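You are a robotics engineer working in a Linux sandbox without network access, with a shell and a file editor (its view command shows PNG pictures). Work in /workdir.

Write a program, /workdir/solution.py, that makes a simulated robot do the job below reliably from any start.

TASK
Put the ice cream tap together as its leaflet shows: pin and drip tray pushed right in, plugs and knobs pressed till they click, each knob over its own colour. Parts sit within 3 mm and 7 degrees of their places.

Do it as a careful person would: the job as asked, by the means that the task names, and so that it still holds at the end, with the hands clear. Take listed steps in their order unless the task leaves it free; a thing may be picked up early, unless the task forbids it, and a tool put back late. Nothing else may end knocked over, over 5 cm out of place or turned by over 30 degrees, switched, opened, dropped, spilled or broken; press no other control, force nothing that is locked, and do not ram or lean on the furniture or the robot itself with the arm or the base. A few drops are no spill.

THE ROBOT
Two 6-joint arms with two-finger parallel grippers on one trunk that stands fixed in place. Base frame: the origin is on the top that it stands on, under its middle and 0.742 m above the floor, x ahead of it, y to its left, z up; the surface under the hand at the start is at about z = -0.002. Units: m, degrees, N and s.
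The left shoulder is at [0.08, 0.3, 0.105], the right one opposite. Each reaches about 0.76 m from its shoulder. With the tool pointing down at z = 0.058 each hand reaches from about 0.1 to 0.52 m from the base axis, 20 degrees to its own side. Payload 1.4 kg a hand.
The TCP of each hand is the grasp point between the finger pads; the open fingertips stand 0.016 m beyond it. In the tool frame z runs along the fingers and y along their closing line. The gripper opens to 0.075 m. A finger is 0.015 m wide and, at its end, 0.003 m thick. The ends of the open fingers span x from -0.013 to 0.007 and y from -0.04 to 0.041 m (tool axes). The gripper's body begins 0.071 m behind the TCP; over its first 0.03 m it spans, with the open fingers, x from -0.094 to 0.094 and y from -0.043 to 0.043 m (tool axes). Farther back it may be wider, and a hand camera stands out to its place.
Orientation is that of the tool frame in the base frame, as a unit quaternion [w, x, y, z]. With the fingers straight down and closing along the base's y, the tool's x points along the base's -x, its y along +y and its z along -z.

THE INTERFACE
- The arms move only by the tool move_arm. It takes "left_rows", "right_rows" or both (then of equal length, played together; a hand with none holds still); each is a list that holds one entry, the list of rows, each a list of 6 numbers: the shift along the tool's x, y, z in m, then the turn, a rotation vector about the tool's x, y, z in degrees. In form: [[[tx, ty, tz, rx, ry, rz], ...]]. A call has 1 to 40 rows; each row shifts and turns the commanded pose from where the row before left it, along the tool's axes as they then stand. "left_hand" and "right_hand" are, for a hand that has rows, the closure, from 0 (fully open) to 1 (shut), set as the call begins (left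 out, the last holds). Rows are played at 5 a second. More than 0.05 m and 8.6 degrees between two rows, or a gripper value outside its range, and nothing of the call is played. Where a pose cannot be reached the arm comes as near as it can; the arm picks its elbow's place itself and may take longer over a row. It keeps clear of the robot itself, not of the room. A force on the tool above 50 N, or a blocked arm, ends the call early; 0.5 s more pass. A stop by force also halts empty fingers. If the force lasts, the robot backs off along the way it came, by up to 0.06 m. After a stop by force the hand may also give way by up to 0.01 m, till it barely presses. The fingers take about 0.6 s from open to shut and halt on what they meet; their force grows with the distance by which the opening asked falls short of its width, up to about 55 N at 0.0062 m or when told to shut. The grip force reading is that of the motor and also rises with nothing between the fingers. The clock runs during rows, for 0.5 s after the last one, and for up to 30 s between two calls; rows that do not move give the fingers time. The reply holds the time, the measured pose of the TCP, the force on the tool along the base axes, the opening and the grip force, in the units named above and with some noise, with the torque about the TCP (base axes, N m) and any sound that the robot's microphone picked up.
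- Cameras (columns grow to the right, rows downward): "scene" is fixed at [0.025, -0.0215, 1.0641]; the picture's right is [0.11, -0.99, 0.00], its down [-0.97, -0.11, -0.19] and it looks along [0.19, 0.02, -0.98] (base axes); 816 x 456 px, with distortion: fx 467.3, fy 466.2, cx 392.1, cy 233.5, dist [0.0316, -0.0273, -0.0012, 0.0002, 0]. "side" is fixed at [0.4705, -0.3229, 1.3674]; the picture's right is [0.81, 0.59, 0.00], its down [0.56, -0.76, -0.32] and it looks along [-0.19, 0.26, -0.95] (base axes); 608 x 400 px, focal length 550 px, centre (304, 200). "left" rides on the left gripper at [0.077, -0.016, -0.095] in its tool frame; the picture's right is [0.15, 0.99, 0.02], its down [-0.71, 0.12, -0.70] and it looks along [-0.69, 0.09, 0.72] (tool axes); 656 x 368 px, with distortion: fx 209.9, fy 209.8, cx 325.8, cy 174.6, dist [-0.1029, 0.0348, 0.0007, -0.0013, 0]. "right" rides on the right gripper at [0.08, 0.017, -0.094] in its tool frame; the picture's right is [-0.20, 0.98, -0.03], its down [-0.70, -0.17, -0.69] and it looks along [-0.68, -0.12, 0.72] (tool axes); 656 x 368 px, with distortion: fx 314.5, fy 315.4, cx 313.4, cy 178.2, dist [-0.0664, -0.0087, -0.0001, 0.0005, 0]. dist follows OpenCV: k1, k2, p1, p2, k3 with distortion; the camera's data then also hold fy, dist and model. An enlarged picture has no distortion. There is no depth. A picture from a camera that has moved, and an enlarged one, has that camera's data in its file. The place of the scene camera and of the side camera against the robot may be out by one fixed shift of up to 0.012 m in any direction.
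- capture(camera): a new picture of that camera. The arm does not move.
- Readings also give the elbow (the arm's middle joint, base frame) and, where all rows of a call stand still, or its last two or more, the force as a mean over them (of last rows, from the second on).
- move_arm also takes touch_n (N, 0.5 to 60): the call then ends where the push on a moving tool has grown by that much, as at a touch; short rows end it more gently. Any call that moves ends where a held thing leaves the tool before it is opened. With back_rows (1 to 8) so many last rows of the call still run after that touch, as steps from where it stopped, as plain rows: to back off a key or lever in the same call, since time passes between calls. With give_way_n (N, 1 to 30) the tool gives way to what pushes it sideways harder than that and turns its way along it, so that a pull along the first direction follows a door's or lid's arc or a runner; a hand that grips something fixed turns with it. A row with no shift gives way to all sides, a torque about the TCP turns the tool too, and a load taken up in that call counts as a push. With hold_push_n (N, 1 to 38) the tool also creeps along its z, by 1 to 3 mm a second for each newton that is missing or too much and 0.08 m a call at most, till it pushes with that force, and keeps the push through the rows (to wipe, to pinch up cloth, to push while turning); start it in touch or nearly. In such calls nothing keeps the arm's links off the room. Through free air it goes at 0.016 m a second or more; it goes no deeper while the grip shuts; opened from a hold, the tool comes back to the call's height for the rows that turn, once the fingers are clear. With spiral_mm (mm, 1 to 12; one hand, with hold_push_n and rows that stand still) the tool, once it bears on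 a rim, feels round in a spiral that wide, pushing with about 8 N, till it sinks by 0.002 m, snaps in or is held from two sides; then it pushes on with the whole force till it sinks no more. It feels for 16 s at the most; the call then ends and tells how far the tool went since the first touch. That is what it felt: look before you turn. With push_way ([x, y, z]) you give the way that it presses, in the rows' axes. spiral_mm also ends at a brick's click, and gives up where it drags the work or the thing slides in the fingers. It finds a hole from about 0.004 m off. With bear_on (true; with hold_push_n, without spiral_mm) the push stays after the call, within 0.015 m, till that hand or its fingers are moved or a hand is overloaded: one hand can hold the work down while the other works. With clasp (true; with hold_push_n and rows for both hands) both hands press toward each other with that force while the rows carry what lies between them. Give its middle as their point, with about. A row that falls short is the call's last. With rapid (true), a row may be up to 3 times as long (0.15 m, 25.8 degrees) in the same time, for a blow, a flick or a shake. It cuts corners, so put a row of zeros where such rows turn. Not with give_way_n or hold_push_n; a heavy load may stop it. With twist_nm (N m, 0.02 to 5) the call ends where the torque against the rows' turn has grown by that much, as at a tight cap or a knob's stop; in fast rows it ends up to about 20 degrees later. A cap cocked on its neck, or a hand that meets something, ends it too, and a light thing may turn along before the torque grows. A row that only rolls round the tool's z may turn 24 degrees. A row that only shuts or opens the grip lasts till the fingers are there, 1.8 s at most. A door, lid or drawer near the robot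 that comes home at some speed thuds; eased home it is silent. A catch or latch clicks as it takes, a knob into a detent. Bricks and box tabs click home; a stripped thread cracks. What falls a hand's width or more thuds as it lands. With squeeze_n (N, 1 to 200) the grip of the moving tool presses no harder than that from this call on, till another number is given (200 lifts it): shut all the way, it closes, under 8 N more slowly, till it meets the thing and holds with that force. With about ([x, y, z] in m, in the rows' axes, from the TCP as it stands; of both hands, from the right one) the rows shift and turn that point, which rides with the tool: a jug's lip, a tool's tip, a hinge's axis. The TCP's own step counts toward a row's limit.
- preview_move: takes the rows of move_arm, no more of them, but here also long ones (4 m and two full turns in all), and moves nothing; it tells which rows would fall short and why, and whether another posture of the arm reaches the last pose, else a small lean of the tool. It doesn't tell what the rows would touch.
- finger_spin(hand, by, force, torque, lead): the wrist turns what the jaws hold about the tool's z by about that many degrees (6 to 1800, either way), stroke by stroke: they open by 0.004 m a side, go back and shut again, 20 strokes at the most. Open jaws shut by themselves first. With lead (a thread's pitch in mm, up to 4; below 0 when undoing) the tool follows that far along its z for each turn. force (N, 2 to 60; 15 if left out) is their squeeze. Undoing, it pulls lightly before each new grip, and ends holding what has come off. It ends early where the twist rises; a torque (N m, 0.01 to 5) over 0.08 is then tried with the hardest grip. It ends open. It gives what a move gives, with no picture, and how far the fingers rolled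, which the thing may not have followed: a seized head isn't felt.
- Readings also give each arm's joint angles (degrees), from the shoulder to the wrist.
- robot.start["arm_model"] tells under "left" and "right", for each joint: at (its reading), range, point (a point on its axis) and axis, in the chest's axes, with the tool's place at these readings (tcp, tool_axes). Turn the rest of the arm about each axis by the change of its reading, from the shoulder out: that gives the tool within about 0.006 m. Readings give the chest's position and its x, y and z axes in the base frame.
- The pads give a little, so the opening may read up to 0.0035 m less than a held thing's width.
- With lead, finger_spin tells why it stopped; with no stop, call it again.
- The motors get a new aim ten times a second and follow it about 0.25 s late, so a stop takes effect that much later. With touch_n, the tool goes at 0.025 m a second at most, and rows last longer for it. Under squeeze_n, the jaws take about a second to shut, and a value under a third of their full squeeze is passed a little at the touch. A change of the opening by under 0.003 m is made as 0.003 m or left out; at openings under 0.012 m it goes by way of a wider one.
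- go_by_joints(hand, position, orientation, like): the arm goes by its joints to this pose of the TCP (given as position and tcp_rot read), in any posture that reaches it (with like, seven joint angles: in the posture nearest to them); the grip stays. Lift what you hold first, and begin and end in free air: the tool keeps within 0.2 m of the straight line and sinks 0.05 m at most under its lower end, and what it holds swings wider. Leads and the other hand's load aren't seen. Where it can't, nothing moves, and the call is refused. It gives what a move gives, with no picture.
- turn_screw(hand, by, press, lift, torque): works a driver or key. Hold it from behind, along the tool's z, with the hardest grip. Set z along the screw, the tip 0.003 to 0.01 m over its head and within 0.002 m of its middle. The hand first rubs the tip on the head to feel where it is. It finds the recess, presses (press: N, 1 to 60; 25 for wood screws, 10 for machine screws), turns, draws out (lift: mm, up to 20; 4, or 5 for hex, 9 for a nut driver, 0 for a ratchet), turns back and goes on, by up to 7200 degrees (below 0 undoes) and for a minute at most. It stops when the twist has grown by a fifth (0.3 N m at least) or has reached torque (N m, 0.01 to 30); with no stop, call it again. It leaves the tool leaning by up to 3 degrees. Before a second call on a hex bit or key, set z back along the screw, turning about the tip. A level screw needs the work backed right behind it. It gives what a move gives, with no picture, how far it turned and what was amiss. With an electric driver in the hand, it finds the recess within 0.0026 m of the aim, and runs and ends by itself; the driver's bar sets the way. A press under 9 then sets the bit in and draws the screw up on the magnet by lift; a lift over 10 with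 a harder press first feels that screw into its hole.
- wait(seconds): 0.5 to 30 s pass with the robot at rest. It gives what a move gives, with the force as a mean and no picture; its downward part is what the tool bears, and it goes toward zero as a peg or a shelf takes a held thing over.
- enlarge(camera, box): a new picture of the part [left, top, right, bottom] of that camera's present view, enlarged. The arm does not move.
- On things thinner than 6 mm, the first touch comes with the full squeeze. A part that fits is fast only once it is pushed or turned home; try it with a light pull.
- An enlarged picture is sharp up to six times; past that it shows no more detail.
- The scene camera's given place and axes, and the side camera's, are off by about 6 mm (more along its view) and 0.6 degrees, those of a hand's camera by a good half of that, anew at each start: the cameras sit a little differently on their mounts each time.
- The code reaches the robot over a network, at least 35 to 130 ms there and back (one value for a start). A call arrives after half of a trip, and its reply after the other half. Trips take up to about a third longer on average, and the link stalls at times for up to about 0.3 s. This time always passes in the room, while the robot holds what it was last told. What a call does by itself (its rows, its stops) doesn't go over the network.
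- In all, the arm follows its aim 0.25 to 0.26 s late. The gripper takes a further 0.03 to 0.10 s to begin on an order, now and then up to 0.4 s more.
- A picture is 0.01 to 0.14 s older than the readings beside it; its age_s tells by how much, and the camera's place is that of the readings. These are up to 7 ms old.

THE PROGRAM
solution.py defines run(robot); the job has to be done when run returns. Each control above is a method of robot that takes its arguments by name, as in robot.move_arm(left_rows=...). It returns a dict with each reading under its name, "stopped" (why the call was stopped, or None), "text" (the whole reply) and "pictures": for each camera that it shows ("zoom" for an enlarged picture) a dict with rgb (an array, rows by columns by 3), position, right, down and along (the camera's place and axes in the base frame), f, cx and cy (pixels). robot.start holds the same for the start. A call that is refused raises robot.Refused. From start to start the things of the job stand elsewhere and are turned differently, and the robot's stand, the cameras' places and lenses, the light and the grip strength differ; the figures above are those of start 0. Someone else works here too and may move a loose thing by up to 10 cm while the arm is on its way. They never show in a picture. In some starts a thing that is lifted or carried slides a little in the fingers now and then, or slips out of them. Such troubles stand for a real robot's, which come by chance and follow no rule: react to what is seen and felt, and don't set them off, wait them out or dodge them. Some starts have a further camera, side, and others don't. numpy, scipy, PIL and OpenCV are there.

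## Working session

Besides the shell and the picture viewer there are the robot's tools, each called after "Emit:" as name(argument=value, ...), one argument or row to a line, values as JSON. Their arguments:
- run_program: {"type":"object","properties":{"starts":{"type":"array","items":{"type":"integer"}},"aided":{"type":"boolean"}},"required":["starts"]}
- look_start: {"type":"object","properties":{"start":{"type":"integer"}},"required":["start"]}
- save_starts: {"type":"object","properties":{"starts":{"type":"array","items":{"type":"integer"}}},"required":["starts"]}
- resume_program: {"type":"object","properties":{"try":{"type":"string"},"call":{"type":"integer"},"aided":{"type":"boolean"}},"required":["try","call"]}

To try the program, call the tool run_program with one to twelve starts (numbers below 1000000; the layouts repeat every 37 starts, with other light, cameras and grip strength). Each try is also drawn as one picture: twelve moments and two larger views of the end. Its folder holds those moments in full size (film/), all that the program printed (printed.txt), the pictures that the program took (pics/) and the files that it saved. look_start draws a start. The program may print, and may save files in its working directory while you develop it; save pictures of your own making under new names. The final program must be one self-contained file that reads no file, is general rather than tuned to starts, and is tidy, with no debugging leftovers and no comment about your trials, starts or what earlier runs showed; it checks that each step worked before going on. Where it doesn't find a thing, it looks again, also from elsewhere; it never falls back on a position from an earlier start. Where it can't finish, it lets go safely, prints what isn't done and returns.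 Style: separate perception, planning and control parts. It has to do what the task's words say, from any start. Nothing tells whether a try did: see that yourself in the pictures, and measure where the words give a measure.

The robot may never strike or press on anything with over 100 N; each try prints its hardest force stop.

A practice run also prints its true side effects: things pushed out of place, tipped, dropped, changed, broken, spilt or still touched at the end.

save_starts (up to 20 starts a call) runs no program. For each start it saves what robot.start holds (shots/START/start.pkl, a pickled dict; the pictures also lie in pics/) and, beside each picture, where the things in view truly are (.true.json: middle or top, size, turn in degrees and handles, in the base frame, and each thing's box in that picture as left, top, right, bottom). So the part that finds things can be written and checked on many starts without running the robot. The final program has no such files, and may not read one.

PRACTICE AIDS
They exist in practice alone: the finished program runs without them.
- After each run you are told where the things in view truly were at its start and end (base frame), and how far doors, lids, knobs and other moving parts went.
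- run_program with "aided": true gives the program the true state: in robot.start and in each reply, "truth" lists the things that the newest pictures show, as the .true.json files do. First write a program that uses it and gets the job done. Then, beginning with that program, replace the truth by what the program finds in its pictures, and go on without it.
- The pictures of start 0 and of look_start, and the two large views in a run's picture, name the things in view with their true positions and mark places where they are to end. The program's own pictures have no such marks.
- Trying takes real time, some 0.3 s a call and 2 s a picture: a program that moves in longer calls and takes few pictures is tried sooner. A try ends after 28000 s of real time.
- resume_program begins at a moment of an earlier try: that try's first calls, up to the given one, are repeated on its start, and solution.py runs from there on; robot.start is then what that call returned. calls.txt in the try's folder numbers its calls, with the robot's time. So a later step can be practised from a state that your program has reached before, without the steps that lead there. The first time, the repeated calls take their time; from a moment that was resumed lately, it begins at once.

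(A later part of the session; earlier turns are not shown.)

```bash
cd /workdir && cat src/j_job.py
```

```text
from i_control import *

# ======================================================================================
# Control: both arms at the job
# ======================================================================================

# Postures of the left arm that sweep the table, but for the first joint, and that joint's angles.
SWEEPS = (((-20, 14, 84, 20, 90), (12, -15, -42, -69)), ((8, -14, 84, -20, -90), (-50, -25, 0, 25, 50)))
SETBACKS, SETBACKS_IN_A_ROW = 20, 4


def box_around(points, margin):
    return np.concatenate([point + corners([-margin] * 3, [margin] * 3) for point in np.reshape(points, (-1, 3))])


class Job:
    def __init__(self, robot):
        self.world = World(robot.start)
        self.drivers = {arm: Driver(robot, self.world, arm) for arm in self.world.arms}
        self.steps, self.surveys, self.failures, self.attempt = [], 0, 0, None

    # Getting about

    def space_for(self, arm, postures=()):
        """The space around an arm, with the other arm in it. Arms that are already close may stay so."""
        other = self.world.other(arm)
        space = Space(self.world).beside(other, [other.q, *postures], load_of(other, self.world.scale))
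        space.closeness = max(0.01 - space.from_other_arm(arm, arm.q[None], load_of(arm, self.world.scale))[0], 0.0)
        return space

    def travel(self, arm, goal, width=None, ahead=(), make_way=True):
        """Takes an arm to a posture. The other arm makes way for that and for the postures ahead."""
        driver, load = self.drivers[arm], load_of(arm, self.world.scale)
        for swing in (None, 0, 40 * DEG)[:3 if make_way else 1]:
            if swing is None or self.park(self.world.other(arm), swing) or self.park(arm):
                space = self.space_for(arm)
                route = space.route(arm, arm.q, goal, arm.width if width is None else width, load)
                if route and space.from_other_arm(arm, np.vstack(route), load).min() > 0.005 \
                        and space.from_other_arm(arm, np.vstack([goal, *ahead]), load).min() > 0.012:
                    break
        else:
            return False
        up, across, down = route
        if len(up):
            driver.follow(up + driver.band.mean(0))
        driver.renew_aim()
        driver.follow(across + driver.band.mean(0), width)
        if np.abs(across[-1] - arm.q).max() > 6 * DEG:
            driver.aim, driver.aim_known = arm.read, False
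            raise Setback('the %s arm did not get where it was sent' % arm.hand)
        driver.renew_aim()
        if len(down):
            driver.follow(down + driver.lag)
        log('travel', arm.hand, [len(leg) for leg in route], (goal / DEG).round(), 'lack', ((goal - arm.q) / DEG).round(1))  # DEV
        return True

    def park(self, arm, swing=0.0):
        """Takes an arm to its place of rest, swung outward by so much."""
        goal = (PARK + swing * np.eye(6)[0]) * arm.mirror
        return norm(arm.q - goal) < 3 * DEG or self.travel(arm, goal, make_way=False)

    def park_both(self):
        for arm in self.world.arms + self.world.arms[:1]:
            self.park(arm)

    def reach(self, arm, tools, width=None):
        """Takes an arm to the first of some tool poses, with room for the others."""
        postures = arm.joints_for(np.array(tools))[0]
        self.attempt = arm, postures[0]
        if not self.travel(arm, postures[0], width, postures[1:]):
            raise Setback('no free way for the %s arm' % arm.hand)
        return postures

    def face(self, arm, points, dislike, without=None, postures=None):
        """Takes an arm's camera to where it sees these points, clear of the other arm's postures.
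        Gives the line of sight, or None."""
        world = self.world
        space = Space(world) if postures is None else self.space_for(arm, postures)
        space.closeness = 0.0
        blockers = world.blockers(without) + (world.overview.blockers[1:] if world.overview else [])
        for posture in plan_looks(space, arm, points, blockers, dislike):
            if self.travel(arm, posture, make_way=postures is None):
                return unit(points.mean(0) - (arm.tool @ arm.mount())[:3, 3])
        return None

    # Looking the bench over

    def survey(self):
        """Finds the tap, the loose parts and what else stands about. Each time it looks from new places."""
        world, views = self.world, []
        turn = (0, 9, -9, 5, -5)[self.surveys % 5]
        for arm in world.arms:
            for rest, firsts in SWEEPS:
                for first in firsts:
                    if self.travel(arm, np.array([first + turn, *rest]) * DEG * arm.mirror, WIDE_OPEN):
                        views.append(self.drivers[arm].look())
            self.park(arm)
        if not self.surveys:
            world.learn_cameras(views)
        self.surveys += 1
        first_time = world.overview is None
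        if (first_time or len(world.track_tap(views, 6 * MM, SURE)) < 3) and not world.find_tap(views):
            raise Setback('the tap is not in sight')
        close = [view for arm in world.arms for view in self.circle_tap(arm, 3 if first_time else 1)]
        if first_time:
            world.find_tap(close, moved=False)
        if len(set(world.track_tap(views * first_time + close, 6 * MM, SURE))) < 2 * first_time:
            raise Setback('the tap is not seen by both hands')
        log('cal', world.calibration.state[:5], *[(arm.errors / Arm.SPREAD).round(1) for arm in world.arms])  # DEV
        if not world.flavours and not world.read_labels(views + close):
            raise Setback('the labels cannot be read')
        dump('survey', (world, views + close))  # DEV
        self.steps = self.steps or leaflet_steps(world.flavours)
        self.check_seats([seat for seat in self.unlocked_seats() if seat.part])
        former = world.take_stock(views + close)
        log('stock', [(part.kind.name[:5], round(part.support, 2)) for part in world.parts])  # DEV
        self.clear_doubts(former)
        self.check_seats([seat for seat in self.unlocked_seats() if not (first_time or seat.part) and world.missing(seat.kind)])
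        show_map(world)  # DEV

    def circle_tap(self, arm, count):
        """Views of what is behind the tap, of its front, and of its top."""
        top = [(x, y, TOP + 2) for x in (-10, 50) for y in (-75, 75)]
        behind = [(x, y, 25) for x in (85, 115) for y in (-100, -35, 35, 100)] + [(20, y, 25) for y in (-125, 125)]
        front = [(FRONT - 3, y, TOP - 25) for y in ROWS]
        sights, views = [], []
        for points, dip in ((behind + top, 70), (front + top, 35), (top, 50))[:count]:
            sight = self.face(arm, self.world.on_tap(points), unlike(sights, dip * DEG))
            if sight is not None:
                sights.append(sight)
                views.append(self.drivers[arm].look())
        self.park(arm)
        return views

    def inspect(self, kind, place, expected=None):
        """Looks closely, from two sides, for a part at a place."""
        world, sights, views = self.world, [], []
        points = apply(expected.frame, kind.cover * world.scale * MM) if expected else box_around(place + 0.02 * EZ, 0.015)
        for arm in sorted(world.arms, key=lambda arm: norm(arm.kinematics.base - place)):
            while len(views) < 2:
                sight = self.face(arm, points, unlike(sights, 48 * DEG), expected)
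                if sight is None:
                    break
                sights.append(sight)
                views.append(self.drivers[arm].look(points, 0.022 if expected else min(kind.radius, 100) * MM))
        return world.recognise(kind, views, place, 0.02, expected) if views else None

    def clear_doubts(self, former):
        """Inspects the parts that the wide views leave unsure. For those still missing, it inspects where
        they were before, and where the wide views show something like them."""
        world = self.world
        for part in [part for kind in STOCK for part in world.loose(kind) if part.support < 0.5]:
            seen = self.inspect(part.kind, part.middle(world.scale), part)
            world.parts = [other for other in world.parts if other is not part] + [seen] * bool(seen)
            world.draw_map()
        for kind in [kind for kind in STOCK if world.missing(kind)]:
            taken = world.explained(8 * MM)
            before = [part.middle(world.scale) * [1, 1, 0] + EZ * world.table for part in former if part.kind is kind]
            before = [place for place in before if not taken[cell_of(place)]]
            leads = [place for place in world.overview.leads(kind, taken)
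                     if min(norm(place - arm.kinematics.base) for arm in world.arms) < 0.65]
            near = before[0] if before else world.calibration.tap[:3, 3]
            for place in before + sorted(leads[:8], key=lambda place: norm(place - near))[:4]:
                seen = self.inspect(kind, place) if world.missing(kind) else None
                if seen and not world.explained(0)[cell_of(seen.middle(world.scale))]:
                    world.parts.append(seen)
                    world.draw_map()

    # Taking parts up and putting them down

    def pick(self, transfer):
        """Takes a part off the table. Gives False where it lies otherwise than the plan had it."""
        world, part, arm = self.world, transfer.part, transfer.arm
        driver, kind, planned = self.drivers[arm], part.kind, part.frame @ transfer.grasp
        points, width = apply(part.frame, kind.cover * world.scale * MM), transfer.width + 2 * transfer.margin
        peek = plan_peek(Space(world), arm, backed_off(planned, HOVER), points, width)
        self.reach(arm, [peek, backed_off(planned, HOVER), planned], width)
        seen = world.recognise(kind, [driver.look(points, 0.02)], part.middle(world.scale), 0.015, part)
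        if seen is None:
            raise Setback('the %s is not where it was' % kind.name)
        part.frame = seen.frame
        tool = min(part.frame @ kind.turns @ transfer.grasp, key=lambda option: norm(option - planned))
        if norm((tool - planned)[:3, 3]) > 8 * MM or norm(twist_between(planned, tool)[3:]) > 14 * DEG \
                or arm.joints_for(tool)[1] < 0:
            return False
        driver.glide(backed_off(tool, HOVER), 0.06)
        driver.settle(backed_off(tool, HOVER), 3 * MM)
        way = unit((tool - backed_off(tool, HOVER))[:3, 3])
        if driver.feed(backed_off(tool, HOVER), way, HOVER * np.array([0.3, 0.6, 0.85, 1])) < HOVER - 5 * MM:
            raise Setback('the fingers meet something over the %s' % kind.name)
        miss = driver.settle(tool, 1.3 * MM, tries=3)
        driver.grip(0.0)
        log('picked', kind.name, 'miss %.1f width %.1f' % (miss / MM, arm.width / MM))  # DEV
        if not -5 * MM < arm.width - transfer.width < 3.5 * MM:
            driver.grip(max(width, arm.width + 8 * MM))
            raise Setback('the fingers missed the %s' % kind.name)
        in_hand = inverse(arm.tool) @ part.frame
        grip = inverse(part.frame) @ tool @ PINCH
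        part.in_hand, arm.held = shift(-EY * (in_hand @ grip)[1, 3]) @ in_hand, part
        driver.glide(backed_off(tool, HOVER), 0.025)
        self.check_grip(arm)
        if not self.watch_hand(arm):
            raise Setback('the %s is not seen in the fingers' % kind.name)
        return True

    def watch_hand(self, arm):
        return self.world.watch_held([self.drivers[arm].look(arm.held.skin(self.world.scale), 0.02)], 0.3)

    def has_lost(self, arm):
        return arm.width < min(arm.held.kind.width / 4, 3) * MM

    def check_grip(self, arm):
        if self.has_lost(arm):
            raise Setback('the %s has slipped out of the fingers' % arm.held.kind.name)

    def let_go(self, arm, margin):
        driver, part = self.drivers[arm], arm.held
        driver.relax()
        part.in_hand, arm.held = None, None
        driver.grip(arm.width + (2 * margin + 1.5) * MM)
        driver.glide(backed_off(arm.tool, 0.02), 0.008)

    def put_down(self, arm, frames):
        """Puts the held part on the table, in whichever of these poses is easiest."""
        world, driver, part = self.world, self.drivers[arm], arm.held
        tool = plan_put_down(world, arm, np.array(frames))
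        if tool is None:
            raise Setback('the %s cannot be put down as it is held' % part.kind.name)
        self.reach(arm, [backed_off(tool, HOVER), tool])
        self.check_grip(arm)
        frame = tool @ part.in_hand
        self.watch_hand(arm)
        above = shift(8 * MM * EZ) @ frame @ inverse(part.in_hand)
        driver.glide(above, 0.018)
        driver.settle(above, 1.5 * MM)
        driver.feed(above, -EZ, np.array([3, 6, 8, 9]) * MM, 6)
        self.let_go(arm, 10)

    # Seating

    def post_witness(self, arm, postures, points, part):
        """Brings the other arm's camera to where it sees these points from another side. Gives the arms
        that can look."""
        other = self.world.other(arm)
        own_sight = unit(points.mean(0) - (arm.tool_at(postures[-1]) @ arm.mount())[:3, 3])
        return [arm] + [other] * (self.face(other, points, unlike([own_sight], 30 * DEG), part, postures) is not None)

    def views_of(self, lookers, points):
        """Views of some points and of the nearest part of the tap's top; the calibration learns from them."""
        middle = apply(inverse(self.world.calibration.tap), points.mean(0)) / MM
        points = np.vstack([points, self.world.on_tap(np.clip(middle, (HINGE_X, -70, TOP), (PLUG_X, 70, TOP)))])
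        views = [self.drivers[arm].look(points, 0.04) for arm in lookers]
        self.world.calibration.loosen_tap(0.15 * MM)
        stand = [Node(self.world.calibration.tap, shapes=STAND, scale=self.world.scale, traced=middle[2] < TOP / 2)]
        if not self.world.track_tap(views, 4 * MM, 0.38, stand) and len(views) != 1:
            raise Setback('the tap is not where it was')
        return views

    def insert(self, arm, seat):
        """Takes the held part into its seat as far as the fingers can, and lets go."""
        world, driver, part = self.world, self.drivers[arm], arm.held
        size, planned = world.scale * MM, plan_seating(world, arm, seat)
        if planned is None:
            raise Setback('the %s cannot be seated as it is held' % part.kind.name)
        part.in_hand = planned

        def tool_at(short):
            lift = seat.lift * MM + 6 * MM * (short >= seat.entry + 8 and not seat.way[2])
            return shift(EZ * lift) @ world.seat_frame(seat, short) @ inverse(part.in_hand)

        def shown():
            return np.vstack([part.skin(world.scale), mouth])

        def observe(slack):
            self.check_grip(arm)
            seen = world.watch_held(self.views_of(lookers, shown()), slack)
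            log('offset', np.array(world.offset(seat, part)) / [1, 1, DEG])  # DEV
            return seen

        def go_to(short, tolerance):
            slip = twist_between(inverse(planned) @ PINCH, inverse(part.in_hand) @ PINCH)
            if norm(slip[:3]) > 6 * MM or norm(slip[3:]) > 8 * DEG:
                raise Slipped('the %s keeps slipping in the fingers' % part.kind.name)
            driver.glide(tool_at(short), 0.007)
            miss = driver.settle(tool_at(short), tolerance, apply(part.in_hand, seat.lead * size), world.way(seat))
            log('settled %.1f' % (miss / MM))  # DEV

        def line_up(short):
            if world.offset(seat, part)[0] > seat.entry + 8 and not seat.way[2]:
                go_to(max(world.offset(seat, part)[0], seat.entry + 12), 2 * MM)
                go_to(seat.entry + 8, 3 * MM)
            for _ in range(4):
                go_to(short, 0.8 * MM)
                if not observe(0.3):
                    raise Setback('the %s is not seen in the fingers' % part.kind.name)
                if world.offset(seat, part)[1] < max(1.5, 1.7 * seat.lift):
                    return

        def back_out():
            depth = seat.entry + 8 - world.offset(seat, part)[0]
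            driver.glide(shift(-world.way(seat) * max(depth, 1) * size) @ arm.tool, 0.006, False)

        def leave():
            part.seat, seat.part, seat.clicked = seat, part, driver.clicks > 0
            self.let_go(arm, 6)

        postures = self.reach(arm, [tool_at(short) for short in (seat.entry + STANDOFF, seat.release, seat.entry)])
        mouth = apply(world.seat_frame(seat, seat.entry + 2), seat.lead * size)
        near = part.kind.cover[np.linalg.norm(part.kind.cover - seat.lead, axis=1) < 45]
        points = np.vstack([apply(world.seat_frame(seat, seat.entry + 3), near * size), [mouth] * 5])
        lookers = self.post_witness(arm, postures, points, part)
        if not observe(1):
            raise Setback('the %s is not seen in the fingers' % part.kind.name)
        start = seat.entry + 4
        length = start - seat.release + 0.5
        marks = [mark for mark in (2, 4, 6, 8.5, 11.5, 15, *range(19, 200, 5)) if mark < length - 1] + [length] * 2
        try:
            for _ in range(4):
                line_up(start)
                driver.clicks = 0
                driver.feed(tool_at(start), world.way(seat), np.array(marks) * size,
                            sideways=seat.sideways @ world.calibration.tap[:3, :3].T)
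                driver.relax()
                observe(0.3)
                short, beside, turned = world.offset(seat, part)
                if short < seat.caught and beside < 6 and turned < 12 * DEG:
                    break
                back_out()
                observe(0.6)
            else:
                raise Setback('the %s does not go in' % part.kind.name)
        except Setback:
            with contextlib.suppress(Setback):
                back_out()
            if world.offset(seat, part)[0] < seat.entry - 2:
                leave()
            raise
        leave()
        self.judge(seat, self.views_of(lookers, shown()))

    def deliver(self, arm, seat):
        for _ in range(2):
            with contextlib.suppress(Slipped):
                self.insert(arm, seat)
            if not arm.held:
                return
        self.insert(arm, seat)

    def judge(self, seat, views):
        """Notes whether the part in a seat is home. Tells whether it was seen."""
        seen = self.world.watch_seated(seat, views)
        if seen:
            short, beside, turned = self.world.offset(seat, seat.part)
            near = short < (2.5 if seat.clicked or seat.done else 1.5) and beside < 4 and turned < 7 * DEG
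            seat.done = near and (seat.clicked or not seat.clicks)
        return seen

    def check_seats(self, seats):
        """Looks which of these seats hold a part, and whether it is home."""
        world, lookers, sights = self.world, [], []
        covers = [apply(world.seat_frame(seat), seat.kind.cover * world.scale * MM) for seat in seats]
        for arm in world.arms if seats else []:
            sight = self.face(arm, np.vstack(covers), unlike(sights, 40 * DEG), postures=[] if lookers else None)
            if sight is not None:
                lookers, sights = lookers + [arm], sights + [sight]
        for seat, cover in zip(seats, covers):
            views = self.views_of(lookers, cover)
            done = seat.done  # DEV
            world.parts = [part for part in world.parts if part is not seat.part]
            seat.part = seat.part or Part(seat.kind, world.seat_frame(seat, min(seat.entry, 60)))
            if self.judge(seat, views):
                seat.part.seat = seat
                world.parts.append(seat.part)
            else:
                seat.part, seat.done = None, False
            log('checked', seat.kind.name, done, seat.done, bool(seat.part))  # DEV

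    def push_home(self, seat):
        """Pushes a part with shut fingers till it is home, and has clicked where it should."""
        world, part = self.world, seat.part
        size, way = world.scale * MM, world.way(seat)

        def tail():
            return apply(part.frame, seat.tail * size)

        planned, short = tail(), max(world.offset(seat, part)[0], 0)
        arm, touch, width = plan_push(world, part, planned, way, short * size)
        if arm is None:
            raise Setback('there is no room to push the %s' % part.kind.name)
        driver = self.drivers[arm]
        postures = self.reach(arm, [shift(way * ahead) @ touch for ahead in (-0.015, short * size + 0.035, -0.015)], width)
        lookers = self.post_witness(arm, postures, box_around(planned + way * (short * size + 0.005), 0.008), part)
        for force in (30, 38, 42, 0) if seat.clicks else (12, 25, 40, 0) if way[2] else (6, 9, 9, 0):
            if not self.judge(seat, self.views_of(lookers, part.skin(world.scale))):
                raise Setback('the %s is not seen in its seat' % part.kind.name)
            short = world.offset(seat, part)[0]
            if seat.done:
                return
            if not force:
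                raise Setback('the %s does not go home' % part.kind.name)
            start = shift(tail() - planned - way * 0.005) @ touch
            driver.glide(start, 0.006)
            driver.settle(start, 1.0 * MM, way=way)
            free, driver.clicks = arm.force, 0
            driver.feed(start, way, np.arange(3, short + 12, 3) * MM, 4)
            for push in np.linspace(0, force, math.ceil(force / 6) + 1)[1:]:
                if driver.clicks:
                    break
                reached = (arm.tool - start)[:3, 3] @ way
                driver.bear(arm.joints_for(shift(way * reached) @ start)[0] + driver.band.mean(0), way * push)
                log('  press', push, arm.force - free, ((arm.tool - start)[:3, 3] / MM).round(1), (twist_between(start, arm.tool)[3:] / DEG).round(1))  # DEV
            seat.clicked |= driver.clicks > 0 or (force > 40 and short < 1.2)
            driver.relax()
            driver.glide(shift(-way * 0.016) @ arm.tool, 0.009)

    def fill(self, seats):
        """Fills one of these seats, the one farthest from where its parts lie."""
        world = self.world
        lying = [part.frame[:3, 3] for seat in seats for part in world.loose(seat.kind)]
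        seats = sorted(seats, key=lambda seat: -sum(norm(world.on_tap(seat.place) - place) for place in lying))
        seats = [seat for seat in seats if world.loose(seat.kind)]
        if not seats:
            raise Setback('a part is not in sight')
        seats = [seat for seat in seats if seat.kind is seats[0].kind]
        for attempt in range(7):
            transfers = plan_transfers(world, seats, 2.5 + 0.5 * attempt)
            if not transfers:
                break
            transfer = min(transfers, key=lambda option: seats.index(option.seat))
            log('transfer', transfer.part.kind.name, transfer.seat.place, transfer.arm.hand, round(transfer.cost, 1), 'lean', round(math.atan2(-transfer.grasp[2, 0], -transfer.grasp[2, 2]) / DEG), transfer.stopover and (len(transfer.stopover), transfer.stopover[0][:3, 3], transfer.width, transfer.margin))  # DEV
            if not self.pick(transfer):
                continue
            if transfer.stopover is None:
                return self.deliver(transfer.arm, transfer.seat)
            self.put_down(transfer.arm, transfer.stopover)
        raise Setback('the %s cannot be brought to its seat' % seats[0].kind.name)

    # The whole job

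    def begin(self):
        for arm, driver in self.drivers.items():
            raised = pose(tool_axes(0, 15 * DEG), arm.read[:3, 3] + [-0.085, 0, 0.07])
            driver.send([blend(arm.read, raised, share) for share in (0.2, 0.5, 0.8, 1)])
            driver.follow([PARK * arm.mirror])

    def clear_hands(self):
        """Puts down what the hands still hold, and parks them."""
        world = self.world
        for arm, driver in self.drivers.items():
            driver.relax()
            if arm.held and self.has_lost(arm):
                world.drop(arm)
            if arm.held:
                self.put_down(arm, [frame for frame, _ in stopovers(world, Space(world), arm.held.kind)])
        self.park_both()

    def unlocked_seats(self):
        """The seats of the step in hand, and those of the levers while no pin holds them."""
        for before, step in zip([[]] + self.steps, self.steps):
            if not all(seat.done for seat in step):
                return [seat for seat in before * (step[0].kind is PIN) + step if not (seat.clicks and seat.done)]
        return []

    def assemble(self):
        for step in self.steps:
            while not all(seat.done for seat in step):
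                checkpoint(self)  # DEV
                count, waiting = sum(seat.done for seat in step), [seat for seat in step if seat.part and not seat.done]
                if waiting:
                    self.push_home(waiting[0])
                else:
                    self.fill([seat for seat in step if not seat.part])
                if step[0].kind is LEVER and all(seat.done for seat in step):
                    self.check_seats(step)
                    if not all(seat.done for seat in step):
                        raise Setback('a lever has shifted')
                if sum(seat.done for seat in step) > count:
                    self.failures, self.world.mishaps = 0, []

    def note_setback(self, setback):
        log('SETBACK', setback)  # DEV
        print('Setback:', setback)
        self.world.mishaps += [self.attempt] * bool(self.attempt)
        self.failures, self.attempt = self.failures + 1, None

    def finish(self):
        """Leaves the hands empty and clear, and tells what is not done."""
        for _ in range(4):
            try:
                self.clear_hands()
                break
            except Setback as setback:
                self.note_setback(setback)
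        for arm, driver in self.drivers.items():
            with contextlib.suppress(Setback):
                if arm.held:
                    height = arm.held.skin(self.world.scale)[:, 2].min() - self.world.table
                    driver.feed(arm.tool, -EZ, np.arange(0, max(height, 0) + 5 * MM, 4 * MM), 6)
                    self.let_go(arm, 10)
                    self.park(arm)
        undone = [seat.kind.name for step in self.steps for seat in step if not seat.done] if self.steps else ['all steps']
        log('FINISH', undone)  # DEV
        print('Not done: ' + ', '.join(undone) if undone else 'The tap is put together.')

    def work(self):
        for count in range(SETBACKS):
            try:
                if count or self.surveys:
                    self.clear_hands()
                else:
                    self.begin()
                self.survey()
                self.assemble()
                break
            except Setback as setback:
                self.note_setback(setback)
            if self.failures >= SETBACKS_IN_A_ROW:
                break
        self.finish()


def run(robot):
    Job(robot).work()
```

```bash
cd /workdir && cat src/h_planning.py
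```

```text
from g_world import *

# ======================================================================================
# Planning: free space and ways through it
# ======================================================================================

# Balls (x, y, z, radius) in the tool's frame that cover a finger, with y from its pad, and the hand.
FINGER_BALLS = MM * np.array(
    [(4, 1.4, 13, 3), (-4, 1.4, 13, 3), (-6.5, 1.7, 11, 3), (4, 2, 7, 3), (-11, 2, 6, 3)]
    + [(x, 2.5, 0, 5.5) for x in (2, -6, -14)] + [(x, 4, -10, 5.5) for x in (2, -10, -22)]
    + [(x, 7, -22, 9) for x in (0, -15, -30)] + [(x, 10, -34, 9) for x in (0, -20, -43)]
    + [(x, 13, -47, 14) for x in (-4, -30, -56)] + [(x, 14, -64, 21) for x in (-9, -44, -78)]
    + [(-18, 3, -5, 5.5), (-28, 5, -16, 5.5), (-37, 8.5, -28, 9), (-50, 11, -40, 9)])
HAND_BALLS = MM * np.array(
    [(x, y, -80, 21) for x in (-11, -46, -82) for y in (-32, 0, 32)]
    + [(-44, 0, z, 38) for z in (-120, -150, -185)] + [(-85, y, -104, 21) for y in (-14, 14)]
    + [(15, 0, -122, 21), (48, 0, -117, 21)])
POLE = np.array([(0.024, 0, 0), (-0.27, 0, 0.7)])
CRUISE_HEIGHT, CRUISE_GAP, WIDE_OPEN = 0.10, 20 * MM, 0.075
PARK = np.array([25, -25, 0, 75, 0, 0]) * DEG


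def balls_of(arm, q, width, load=None, as_read=False):
    """Centres and radii of the balls that cover fingers, hand, forearm and load, for postures (n, 6)."""
    errors = arm.errors * (not as_read)
    camera = np.append(apply(arm.bracket, -12 * MM * EZ), 21 * MM)
    finger = FINGER_BALLS + [0, width / 2, 0, 0]
    held = np.zeros((0, 4)) if load is None else np.column_stack([load, np.full(len(load), 3 * MM)])
    hand = np.vstack([finger, finger * [1, -1, 1, 1], HAND_BALLS, camera, held])
    tool, joints, _ = arm.kinematics.chain(q + arm.bend(q, errors))
    links = [joints[:, 4]] + [joints[:, 3] + share * (joints[:, 2] - joints[:, 3]) for share in (0, 0.25, 0.5, 0.75, 1)]
    centres = np.concatenate([apply_each(tool, hand[:, :3]), np.stack(links, 1)], 1)
    return apply(arm.foot(errors), centres), np.append(hand[:, 3], [55 * MM] * 6)


def self_gaps(arm, q, centres, radii):
    """The least gap from these balls to the arm's own upper arm, both arms' feet and the camera pole."""
    base, joints = arm.kinematics.base, arm.kinematics.chain(q)[1]
    upper = distance_to_line(centres[:, :-6], joints[:, 1:2], joints[:, 2:3]) - 0.044 - radii[:-6]
    beyond_feet = np.abs(np.stack([centres[..., 0], np.abs(centres[..., 1]), centres[..., 2]], -1) - np.abs(base) * [1, 1, 0])
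    fixed = np.min([np.linalg.norm(np.maximum(beyond_feet - FOOT, 0), axis=-1) - 0.003,
                    distance_to_line(centres, base * [1, -1, 0], base * [1, -1, 2]) - 0.075,
                    distance_to_line(centres, *POLE) - 0.038], 0)
    return np.minimum(upper.min(1), (fixed - radii).min(1))


def load_of(arm, scale):
    return apply(arm.held.in_hand, arm.held.kind.cover * scale * MM) if arm.held else None


def distance_to_line(points, start, end):
    run = end - start
    share = np.clip(((points - start) * run).sum(-1, keepdims=True) / (run * run).sum(-1, keepdims=True), 0, 1)
    return np.linalg.norm(points - start - share * run, axis=-1)


def joint_path(postures, step=1.5 * DEG):
    """Postures in even, small steps along straight legs in joint space."""
    legs = [np.linspace(a, b, int(norm(b - a) / step) + 2)[1:] for a, b in zip(postures, postures[1:])]
    return np.vstack([postures[:1]] + legs)


class Space:
    """Tells how far an arm is from the things on the table, from itself and from the other arm.
    The gaps err on the safe side; `leeway` takes so much of that back."""

    FAR = 35 * MM

    def __init__(self, world, without=None, leeway=0.0):
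        self.table, self.heights, self.leeway, self.mishaps = world.table, world.heights(without), leeway, world.mishaps
        if world.overview is None and world.tap_known:
            self.heights = np.maximum(self.heights, self.feared(world))
        cells = np.argwhere(self.heights > 0)
        tops = self.heights[tuple(cells.T)]
        counts = np.maximum((tops - cv2.erode(self.heights, disc(1))[tuple(cells.T)]) / CELL, 1).astype(int)
        depths = np.arange(counts.sum()) - np.repeat(np.cumsum(counts) - counts, counts)
        skin = np.repeat(place_of(cells, self.table) + EZ * tops[:, None], counts, 0) - EZ * CELL * depths[:, None]
        self.tree, self.balls, self.closeness = cKDTree(skin, balanced_tree=False), [], 0.0

    @staticmethod
    def feared(world):
        """Heights to keep above while there is no map: a leaflet may lean beside the tap or behind it."""
        x, y, _ = apply(inverse(world.calibration.tap), place_of(np.moveaxis(np.indices(MAP_SHAPE), 0, -1), 0)).T
        return np.clip(2.2 * (x - np.where(np.abs(y) < 0.13, 0.09, -0.04)), 0, LEAFLET_HEIGHT).T * (x.T < 0.26)

    def beside(self, arm, postures, load):
        """This space with the other arm in it, in all these postures: as it is, and as it reads."""
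        space = copy.copy(self)
        space.balls = []
        for as_read in (False, True):
            centres, radii = balls_of(arm, np.array(postures), WIDE_OPEN, None if as_read else load, as_read)
            upper = arm.kinematics.base + np.linspace(0, 0.8, 5)[:, None] * (centres[:, -1:] - arm.kinematics.base)
            centres, radii = np.concatenate([centres, upper], 1), np.append(radii, radii[-5:])
            space.balls.append((centres.reshape(-1, 3), np.tile(radii, len(centres))))
        return space

    def gaps(self, arm, q, width, load=None, floor=0.0):
        """The least gap for each of the postures (n, 6). Fingertips may come close to the table."""
        centres, radii = balls_of(arm, q, width, load)
        heights = centres[..., 2] - self.table
        gaps = (heights - radii - floor) * np.where((radii < 6 * MM) & (floor == 0), 3, 1)
        gaps[heights < self.heights[cell_of(centres)]] = -0.01
        read = balls_of(arm, q, WIDE_OPEN, as_read=True)
        own = np.minimum(self_gaps(arm, q, centres, radii) + 5 * MM, self_gaps(arm, q, *read)) + self.leeway
        least = np.minimum(gaps.min(1), own).clip(max=self.FAR)
        for radius in np.unique(radii)[::-1]:
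            live = least > 0
            near = self.tree.query(centres[live][:, radii == radius], distance_upper_bound=radius + self.FAR, eps=0.05)[0]
            least[live] = np.minimum(least[live], near.min(1) - radius + min(self.leeway, radius / 2))
        return np.minimum(least, self.from_other_arm(arm, q, load)) if self.balls else least

    def from_other_arm(self, arm, q, load):
        """The robot itself keeps the arms well apart by their readings."""
        gaps = []
        for as_read, (others, sizes) in enumerate(self.balls):
            centres, radii = balls_of(arm, q, WIDE_OPEN, None if as_read else load, as_read)
            near = np.min([cKDTree(others[sizes == size]).query(centres, distance_upper_bound=size + 0.14)[0] - size
                           for size in np.unique(sizes)], 0)
            gaps.append((near - radii).min(1) - (0.042 if as_read else 0.012))
        return np.min(gaps, 0) + self.closeness

    def costs(self, arm, tools, width, load=None):
        """How awkward it is to go through each series of tool poses (poses, ..., 4, 4); inf where impossible.
        Postures like those in which the present step has already failed count as awkward."""
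        flat = tools.reshape(len(tools), -1, 4, 4)
        costs = np.full(flat.shape[1], np.inf)
        extremes = np.array([(-0.095, 0, -0.05), (0, 0.05, -0.07), (0, -0.05, -0.07), arm.bracket[:3, 3]])
        live = np.flatnonzero((flat[..., 2, :3] @ extremes.T + flat[..., 2, 3:]).min((0, 2)) > self.table)
        q, room = arm.joints_for(flat[:, live], 1)
        room = np.minimum(room, 80 * DEG - np.abs(q[..., 4])).min(0)
        live, q, room = live[room > 2 * DEG], q[:, room > 2 * DEG], room[room > 2 * DEG]
        if len(live):
            gap = np.full(len(live), np.inf)
            for postures in q:
                gap[gap > 0] = np.minimum(gap[gap > 0], self.gaps(arm, postures[gap > 0], width, load))
            costs[live] = np.where(gap > 0.5 * MM, 5 * np.exp(-gap / 0.004) + np.exp(-gap / 0.012), np.inf)
            costs[live] += 3 * np.exp(-room / (4 * DEG))
            for posture in [posture for owner, posture in self.mishaps if owner is arm]:
                costs[live] += 3 * np.exp(-((q - posture) ** 2).sum(2).min(0) / (25 * DEG) ** 2)
        return costs.reshape(tools.shape[1:-2])

    def cruising_gaps(self, arm, q, width, load):
        solved, room = arm.kinematics.solve(arm.kinematics.forward(q))
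        sound = (np.abs(solved - q).max(1) < 1e-3) & (room > 0)
        return np.where(sound, self.gaps(arm, q, width, load, CRUISE_HEIGHT - CRUISE_GAP), -1.0)

    def climb(self, arm, q, width, load):
        """Postures straight up from q till the hand is well clear, leaning no more than it must."""
        tool = arm.tool_at(q)
        leans = Rotation.from_rotvec(np.outer(np.arange(0, 70, 2) * DEG, np.cross(level(q[0]), EZ))).as_matrix()
        steps = tool[:3, 3] + EZ * np.arange(0.015, 0.25, 0.015)[:, None, None]
        postures, room = arm.joints_for(pose(leans @ tool[:3, :3], steps))
        path = np.array([q] + [row[free.argmax()] for row, free in zip(postures, room > 2 * DEG) if free.any()])
        gaps = np.minimum(self.cruising_gaps(arm, path, width, load), CRUISE_GAP + 3 * MM)
        return path[:gaps.argmax() + 1]

    def route(self, arm, start, goal, width, load=None):
        """Postures that lead from start to goal: up, across and down. None where there is no way."""
        up, down = (self.climb(arm, q, width, load) for q in (start, goal))
        ends, chance = np.array([up[-1], down[-1]]), np.random.default_rng(0)
        needed = min(CRUISE_GAP, self.cruising_gaps(arm, ends, width, load).min() - 3 * MM)
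        if needed < 2 * MM:
            return None
        vias = ends[0] + chance.random((150, 1)).round(1) * (ends[1] - ends[0])
        vias += chance.normal([0, -12, -14, 0, 0, 0], [14, 12, 14, 18, 18, 30], (150, 6)) * DEG * chance.uniform(0.2, 1.8, (150, 1))
        vias = vias[np.abs(vias[:, 4]) < 75 * DEG]
        nodes = np.vstack([ends, vias[self.cruising_gaps(arm, vias, width, load) > needed + 8 * MM]])
        lengths = np.linalg.norm((nodes[:, None] - nodes) * [1, 1, 1, 0.6, 0.6, 0.4], axis=2) + 0.3
        passed = set()
        for _ in range(150):
            before, legs = dijkstra(lengths, indices=1, return_predecessors=True)[1], [0]
            while legs[-1] not in (1, -9999):
                legs.append(before[legs[-1]])
            if legs[-1] != 1:
                break
            for a, b in set(zip(legs, legs[1:])) - passed:
                if self.cruising_gaps(arm, joint_path(nodes[[a, b]], 2 * DEG), width, load).min() > needed:
                    passed.add((a, b))
                else:
                    lengths[a, b] = lengths[b, a] = 0
            if passed >= set(zip(legs, legs[1:])):
                return up[1:], np.vstack([nodes[legs[1:]], down[-2:1:-1]]), down[:-1][1::-1]
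        return None


# ======================================================================================
# Planning: looks, grasps and pushes
# ======================================================================================


def plan_looks(space, arm, points, blockers, dislike, distances=(0.2, 0.25, 0.32, 0.42)):
    """Postures from which the hand's camera sees these points, the best first. `dislike` rates lines of sight."""
    mount = arm.mount()
    gaze = mount[:3, :3] @ unit([0, -0.28, 1])
    facing, dip, distance, roll = np.meshgrid(np.arange(0, 360, 15) * DEG, np.arange(20, 90, 13) * DEG, distances,
                                              np.arange(-180, 180, 22.5) * DEG, indexing='ij')
    axes = tool_axes(facing, math.pi / 2 - dip) @ rot_about(2, roll) @ rot_between(gaze, EZ)
    axes, distance = axes.reshape(-1, roll.shape[-1], 3, 3), distance[..., 0].ravel()
    sights = axes[:, 0] @ gaze
    eyes = points.mean(0) - sights * distance[:, None]
    q, room = arm.joints_for(pose(axes, eyes[:, None] - axes @ mount[:3, 3]), 1)
    costs = np.where((room > 4 * DEG) & (np.abs(q[..., 4]) < 70 * DEG), 0.25 * np.linalg.norm(q - arm.q, axis=-1), np.inf)
    costs += (dislike(sights) + 5 * distance)[:, None]
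    rated = []
    for k in np.argsort(costs.min(1))[:np.isfinite(costs.min(1)).sum()]:
        if len(rated) >= 3 and costs[k].min() > sorted(cost for cost, _ in rated)[2]:
            break
        rolls = np.isfinite(costs[k])
        gaps = space.cruising_gaps(arm, q[k, rolls], arm.width, None)
        if gaps.max() > CRUISE_GAP + 3 * MM:
            hidden = first_hit(blockers, eyes[k], points - eyes[k]) < 0.99
            for centres, radii in space.balls[:1]:
                hidden |= (distance_to_line(centres, eyes[k], points[:, None]) < radii).any(1)
            totals = np.where(gaps > CRUISE_GAP + 3 * MM, costs[k, rolls] - 20 * gaps, np.inf)
            rated.append((totals.min() + 5 * hidden.mean(), q[k, rolls][totals.argmin()]))
    return [posture for _, posture in sorted(rated, key=lambda pair: pair[0])[:3]]


def plan_peek(space, arm, hover, points, width):
    """A pose close to the one over a grasp, from which the hand's camera sees these points."""
    lens, mount = arm.lens, arm.mount()
    back, up, lean = (a.ravel() for a in np.meshgrid(np.arange(0, 0.13, 0.02), [0, 0.02, 0.045], np.arange(-30, 11, 10) * DEG))
    turned = hover @ pose(rot_about(1, -lean))
    peeks = shift(np.outer(back, unit(np.cross(EZ, hover[:3, 1]))) + np.outer(up, EZ)) @ turned
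    local = apply_each(inverse(peeks @ mount), points)
    flat = local[..., :2] / np.maximum(local[..., 2:], 1e-3)
    unseen = (flat[..., 1] < max(0.06 - lens['cy'] / lens['f'], -0.7)) | (flat[..., 1] > 0.02) | (np.abs(flat[..., 0]) > 0.8)
    halfway = np.array([blend(hover, peek, 0.5) for peek in peeks])
    costs = space.costs(arm, np.array([peeks, halfway]), width) + 4 * unseen.mean(1) + 8 * (back + up) + np.abs(lean)
    return peeks[costs.argmin()] if np.isfinite(costs.min()) else hover


def unlike(sights_so_far, dip=45 * DEG):
    """Dislike of lines of sight that are close to earlier ones, or far from this steepness."""
    def dislike(sights):
        alike = np.max([np.zeros(len(sights))] + [(sights @ earlier) ** 2 for earlier in sights_so_far], 0)
        return 3 * alike ** 2 + 2 * (np.arcsin(-sights[:, 2]) - dip) ** 2
    return dislike


def grasps_of(kind, scale):
    """Tool poses in a part's frame: (ways to hold it, turns of the part that look the same, 4, 4)."""
    facings = {TRAY: [-90, 90], LEVER: range(0, 360, 15)}.get(kind, [0])
    leans = {TRAY: range(-30, 41, 10), VALVE: range(-100, 101, 10), LEVER: range(-90, 91, 15),
             PIN: range(-130, 131, 10)}.get(kind, range(-180, 180, 10))
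    ways = np.array([pose(tool_axes(facing * DEG, lean * DEG), grip * scale * MM)
                     for grip in kind.grips for facing in facings for lean in leans])
    return kind.turns @ (ways @ inverse(PINCH))[:, None]


def backed_off(tools, distance):
    """Tool poses raised out of a grasp without moving along the closing line."""
    closing = tools[..., :3, 1]
    return shift(unit(EZ - closing * closing[..., 2:] - 0.3 * tools[..., :3, 2]) * distance) @ tools


HOVER, ROOMY = 0.04, 10 * MM


def table_costs(space, arm, tools, width):
    """The cost of gripping something on the table in each of these poses, coming with the fingers that wide."""
    slant = np.abs(tools[..., 2, 1])
    costs = np.full(slant.shape, np.inf)
    upright = tools[slant < 0.3]
    costs[slant < 0.3] = space.costs(arm, np.array([upright, backed_off(upright, HOVER)]), width)
    return costs + 12 * slant ** 2 + 1 + tools[..., 2, 2]


STANDOFF = 15


def seat_costs(world, space, arm, seat, grasps):
    """The cost of taking a part into its seat in each of these grasps."""
    last = world.seat_frame(seat, seat.release) @ grasps
    stages = [world.seat_frame(seat, seat.entry + STANDOFF) @ grasps, last, backed_off(last, 0.02)]
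    if seat.entry - seat.release > 30:
        stages.append(world.seat_frame(seat, (seat.entry + seat.release) / 2) @ grasps)
    space = copy.copy(space)
    space.leeway += 8 * MM * (seat.kind is TRAY)
    costs = space.costs(arm, np.array(stages), (seat.kind.width * world.scale + 10) * MM)
    return costs + 0.5 * (1 + last[..., 2, 2]) + 3 * last[..., 2, 1] ** 2


def plan_seating(world, arm, seat):
    """Of the held part's poses in the hand that look the same, the one in which it is best seated, or None."""
    options = arm.held.in_hand @ inverse(arm.held.kind.turns)
    for leeway in (0, 2 * MM):
        costs = seat_costs(world, Space(world, leeway=leeway), arm, seat, inverse(options))
        if np.isfinite(costs.min()):
            return options[costs.argmin()]
    return None


def stopovers(world, space, kind, count=6):
    """Poses in which a part may be put down on roomy, bare places near the arms, with the risk of each."""
    taken = world.covered | (space.heights > 0)
    room = ndimage.distance_transform_edt(~taken) * CELL - min(kind.radius, 30) * MM
    places = place_of(np.moveaxis(np.indices(MAP_SHAPE), 0, -1), world.table)
    reaches = np.array([np.linalg.norm((places - arm.kinematics.base)[..., :2], axis=2) for arm in world.arms])
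    merit = np.minimum(room, 0.06) - 0.15 * np.maximum(reaches.max(0), 0.38)
    merit[(room < 0.01) | (reaches.min(0) < 0.17) | (reaches.min(0) > 0.46)] = -np.inf
    options = []
    while count and np.isfinite(merit.max()):
        spot = places.reshape(-1, 3)[merit.argmax()]
        merit[np.linalg.norm(places - spot, axis=2) < 0.07] = -np.inf
        poses = [(kind.resting(rest, spot, yaw, world.scale), 2.0 * (kind is PLUG and rest == 1))
                 for rest in range({LEVER: 1, VALVE: 2}.get(kind, len(kind.rests))) for yaw in kind.yaws(rest, 36 * DEG)]
        poses = [option for option in poses if not taken[cell_of(apply(option[0], kind.cover * world.scale * MM))].any()]
        options, count = options + poses, count - bool(poses)
    return options


def plan_put_down(world, arm, frames):
    """The tool's pose that puts the held part into the easiest of these poses on the table, or None."""
    tools = frames[:, None] @ arm.held.kind.turns @ inverse(arm.held.in_hand)
    for lift in (2 * MM, 5 * MM, 10 * MM):
        costs = table_costs(Space(world), arm, shift(lift * EZ) @ tools, arm.width + 2 * ROOMY)
        if np.isfinite(costs.min()):
            return shift((lift - 2 * MM) * EZ) @ tools.reshape(-1, 4, 4)[costs.argmin()]
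    return None


class Transfer:
    """One pick and where it leads: to a seat, or first to one of some poses on the table to be grasped afresh.
    The part is `width` wide in the grasp, and the fingers come with `margin` to spare on each side."""

    def __init__(self, cost, part, seat, arm, grasp, stopover, width, margin=ROOMY):
        self.cost, self.part, self.seat, self.arm, self.grasp, self.stopover = cost, part, seat, arm, grasp, stopover
        self.width, self.margin = width, margin


def plan_rescue(world, part, seat):
    """The first move for a part that lies too tightly for a useful grasp: any grasp that gets it to a roomy place."""
    kind, size = part.kind, world.scale * MM
    families = [(grasps_of(kind, world.scale).reshape(-1, 4, 4), kind.width * size)]
    length = np.ptp(kind.skin[:, 2]) * size
    if kind is VALVE:
        families.append((kind.flip(world.scale) @ families[0][0], kind.width * size))
    if abs(part.frame[2, 2]) < 0.5 and kind.fold == ROUND:
        families.append((shift(-EZ * size * (40 if kind is VALVE else 4)) @ families[0][0], kind.width * size))
        if length < 0.05:
            axes = rot_about(2, np.arange(0, 360, 10) * DEG)[:, None] @ rot_about(0, np.array([-90, 90]) * DEG)
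            families.append((pose(axes.reshape(-1, 3, 3), EZ * length / 2) @ inverse(PINCH), length))
    frames = [frame for frame, risk in stopovers(world, Space(world), kind) if not risk]
    for leeway in (0, 4 * MM, 8 * MM, 12 * MM):
        space, options = Space(world, part, leeway), []
        for (grasps, width), arm, lift, margin in itertools.product(families, world.arms, (0, 3 * MM), (5 * MM, ROOMY)):
            tools = shift(lift * EZ) @ part.frame @ grasps
            costs = table_costs(space, arm, tools, width + 2 * margin) + (lift > 0) + (margin < ROOMY)
            options.append(Transfer(costs.min(), part, seat, arm, inverse(part.frame) @ tools[costs.argmin()], frames, width, margin))
        best = min(options, key=lambda option: option.cost)
        if np.isfinite(best.cost):
            return [best]
    return []


def plan_transfers(world, seats, detour):
    """For seats of one kind, the first moves of the best ways to fill them. A stopover costs `detour`."""
    kind, scale = seats[0].kind, world.scale
    grasps, parts = grasps_of(kind, scale), world.loose(kind)
    space, width = Space(world, parts[0] if len(parts) == 1 else None), kind.width * scale * MM
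    picks = np.array([[table_costs(Space(world, part), arm, part.frame @ grasps, width + 2 * ROOMY) for arm in world.arms]
                      for part in parts])
    onward = np.array([[[seat_costs(world, space, arm, seat, grasps).min(1)] for arm in world.arms] for seat in seats])
    if np.isinf(onward).all():
        return []
    stops = [None]

    def best_transfers():
        totals = picks.min(3)[:, None, :, None] + onward
        transfers = []
        for i, j in zip(*linear_sum_assignment(np.minimum(totals.min((2, 3, 4)), 99))):
            hand, stop, way = np.unravel_index(totals[i, j].argmin(), totals.shape[2:])
            grasp = grasps[way, picks[i, hand, way].argmin()]
            transfers.append(Transfer(totals[i, j].min(), parts[i], seats[j], world.arms[hand], grasp, stops[stop], width))
        return transfers

    options = stopovers(world, space, kind) if max(t.cost for t in best_transfers()) > detour + 2 else []
    if options:
        stops += [[frame] for frame, _ in options]
        tools = np.array(stops[1:])[:, None] @ grasps
        tolls = detour + np.array([risk for _, risk in options])
        there = np.array([table_costs(space, arm, tools, width + 2 * ROOMY).min(2) for arm in world.arms])
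        left = tolls + (there + onward).min((1, 3))
        again = (there + left[:, None, :, None]).min(2, keepdims=True)
        left = np.minimum(left, tolls + (there + again).min((1, 3)))
        onward = np.concatenate([onward, there + left[:, None, :, None]], 2)
    return [transfer for transfer in best_transfers() if np.isfinite(transfer.cost)] or plan_rescue(world, parts[0], seats[0])


FINGERTIPS = MM * corners((-5.9, -2.7, 16), (7, 2.7, 16))[::2]


def plan_push(world, part, point, way, length):
    """The arm, the pose of its fingers at the first touch and their opening, for pushing a point along a way.
    The fingers are shut, but for the tray, which runs straight only when pushed at two points."""
    space, best = Space(world, part), (np.inf, None, None)
    if part.kind is TRAY:
        facings, leans = np.meshgrid([0, math.pi], np.arange(10, 71, 5) * DEG)
        axes, width = tool_axes(heading(way) + facings, leans * np.cos(facings)).reshape(-1, 3, 3), 0.065
    else:
        tilt, side, roll = (a.ravel() * DEG for a in np.meshgrid(range(0, 66, 5), range(0, 360, 20), range(0, 360, 30)))
        across = np.cross(way, EZ if abs(way[2]) < 0.9 else EX)
        axes = np.column_stack([across, np.cross(way, across), way]) @ rot_about(2, side) @ rot_about(1, tilt)
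        axes, width = axes @ rot_about(2, roll), 0.0
    tips = FINGERTIPS @ np.swapaxes(axes, 1, 2)
    foremost = np.exp((tips @ way) / MM)
    touch = (tips * foremost[..., None]).sum(1) / foremost.sum(1, keepdims=True)
    tools = pose(axes, point - touch)
    stages = np.array([shift(way * ahead) @ tools for ahead in (length, -0.015)])
    whole = Space(world)
    for arm in world.arms:
        costs = space.costs(arm, stages, width)
        live = np.flatnonzero(np.isfinite(costs))
        if len(live):
            q = arm.joints_for(tools[live], 1)[0]
            _, joints, hinges = arm.kinematics.chain(q)
            levers = np.cross(hinges[:, 3:], point - joints[:, 3:]) @ way
            totals = costs[live] + (100 if way[2] else 30) * (levers ** 2).sum(1) + 0.1 * np.abs(q[:, 5])
            totals += whole.costs(arm, stages[1:, live], width)
            totals[arm.joints_for(shift(way * (length + 0.03)) @ tools[live], 1)[1] < 0] = np.inf
            best = min(best, (totals.min(), arm, tools[live[totals.argmin()]]), key=lambda option: option[0])
    return *best[1:], width
```

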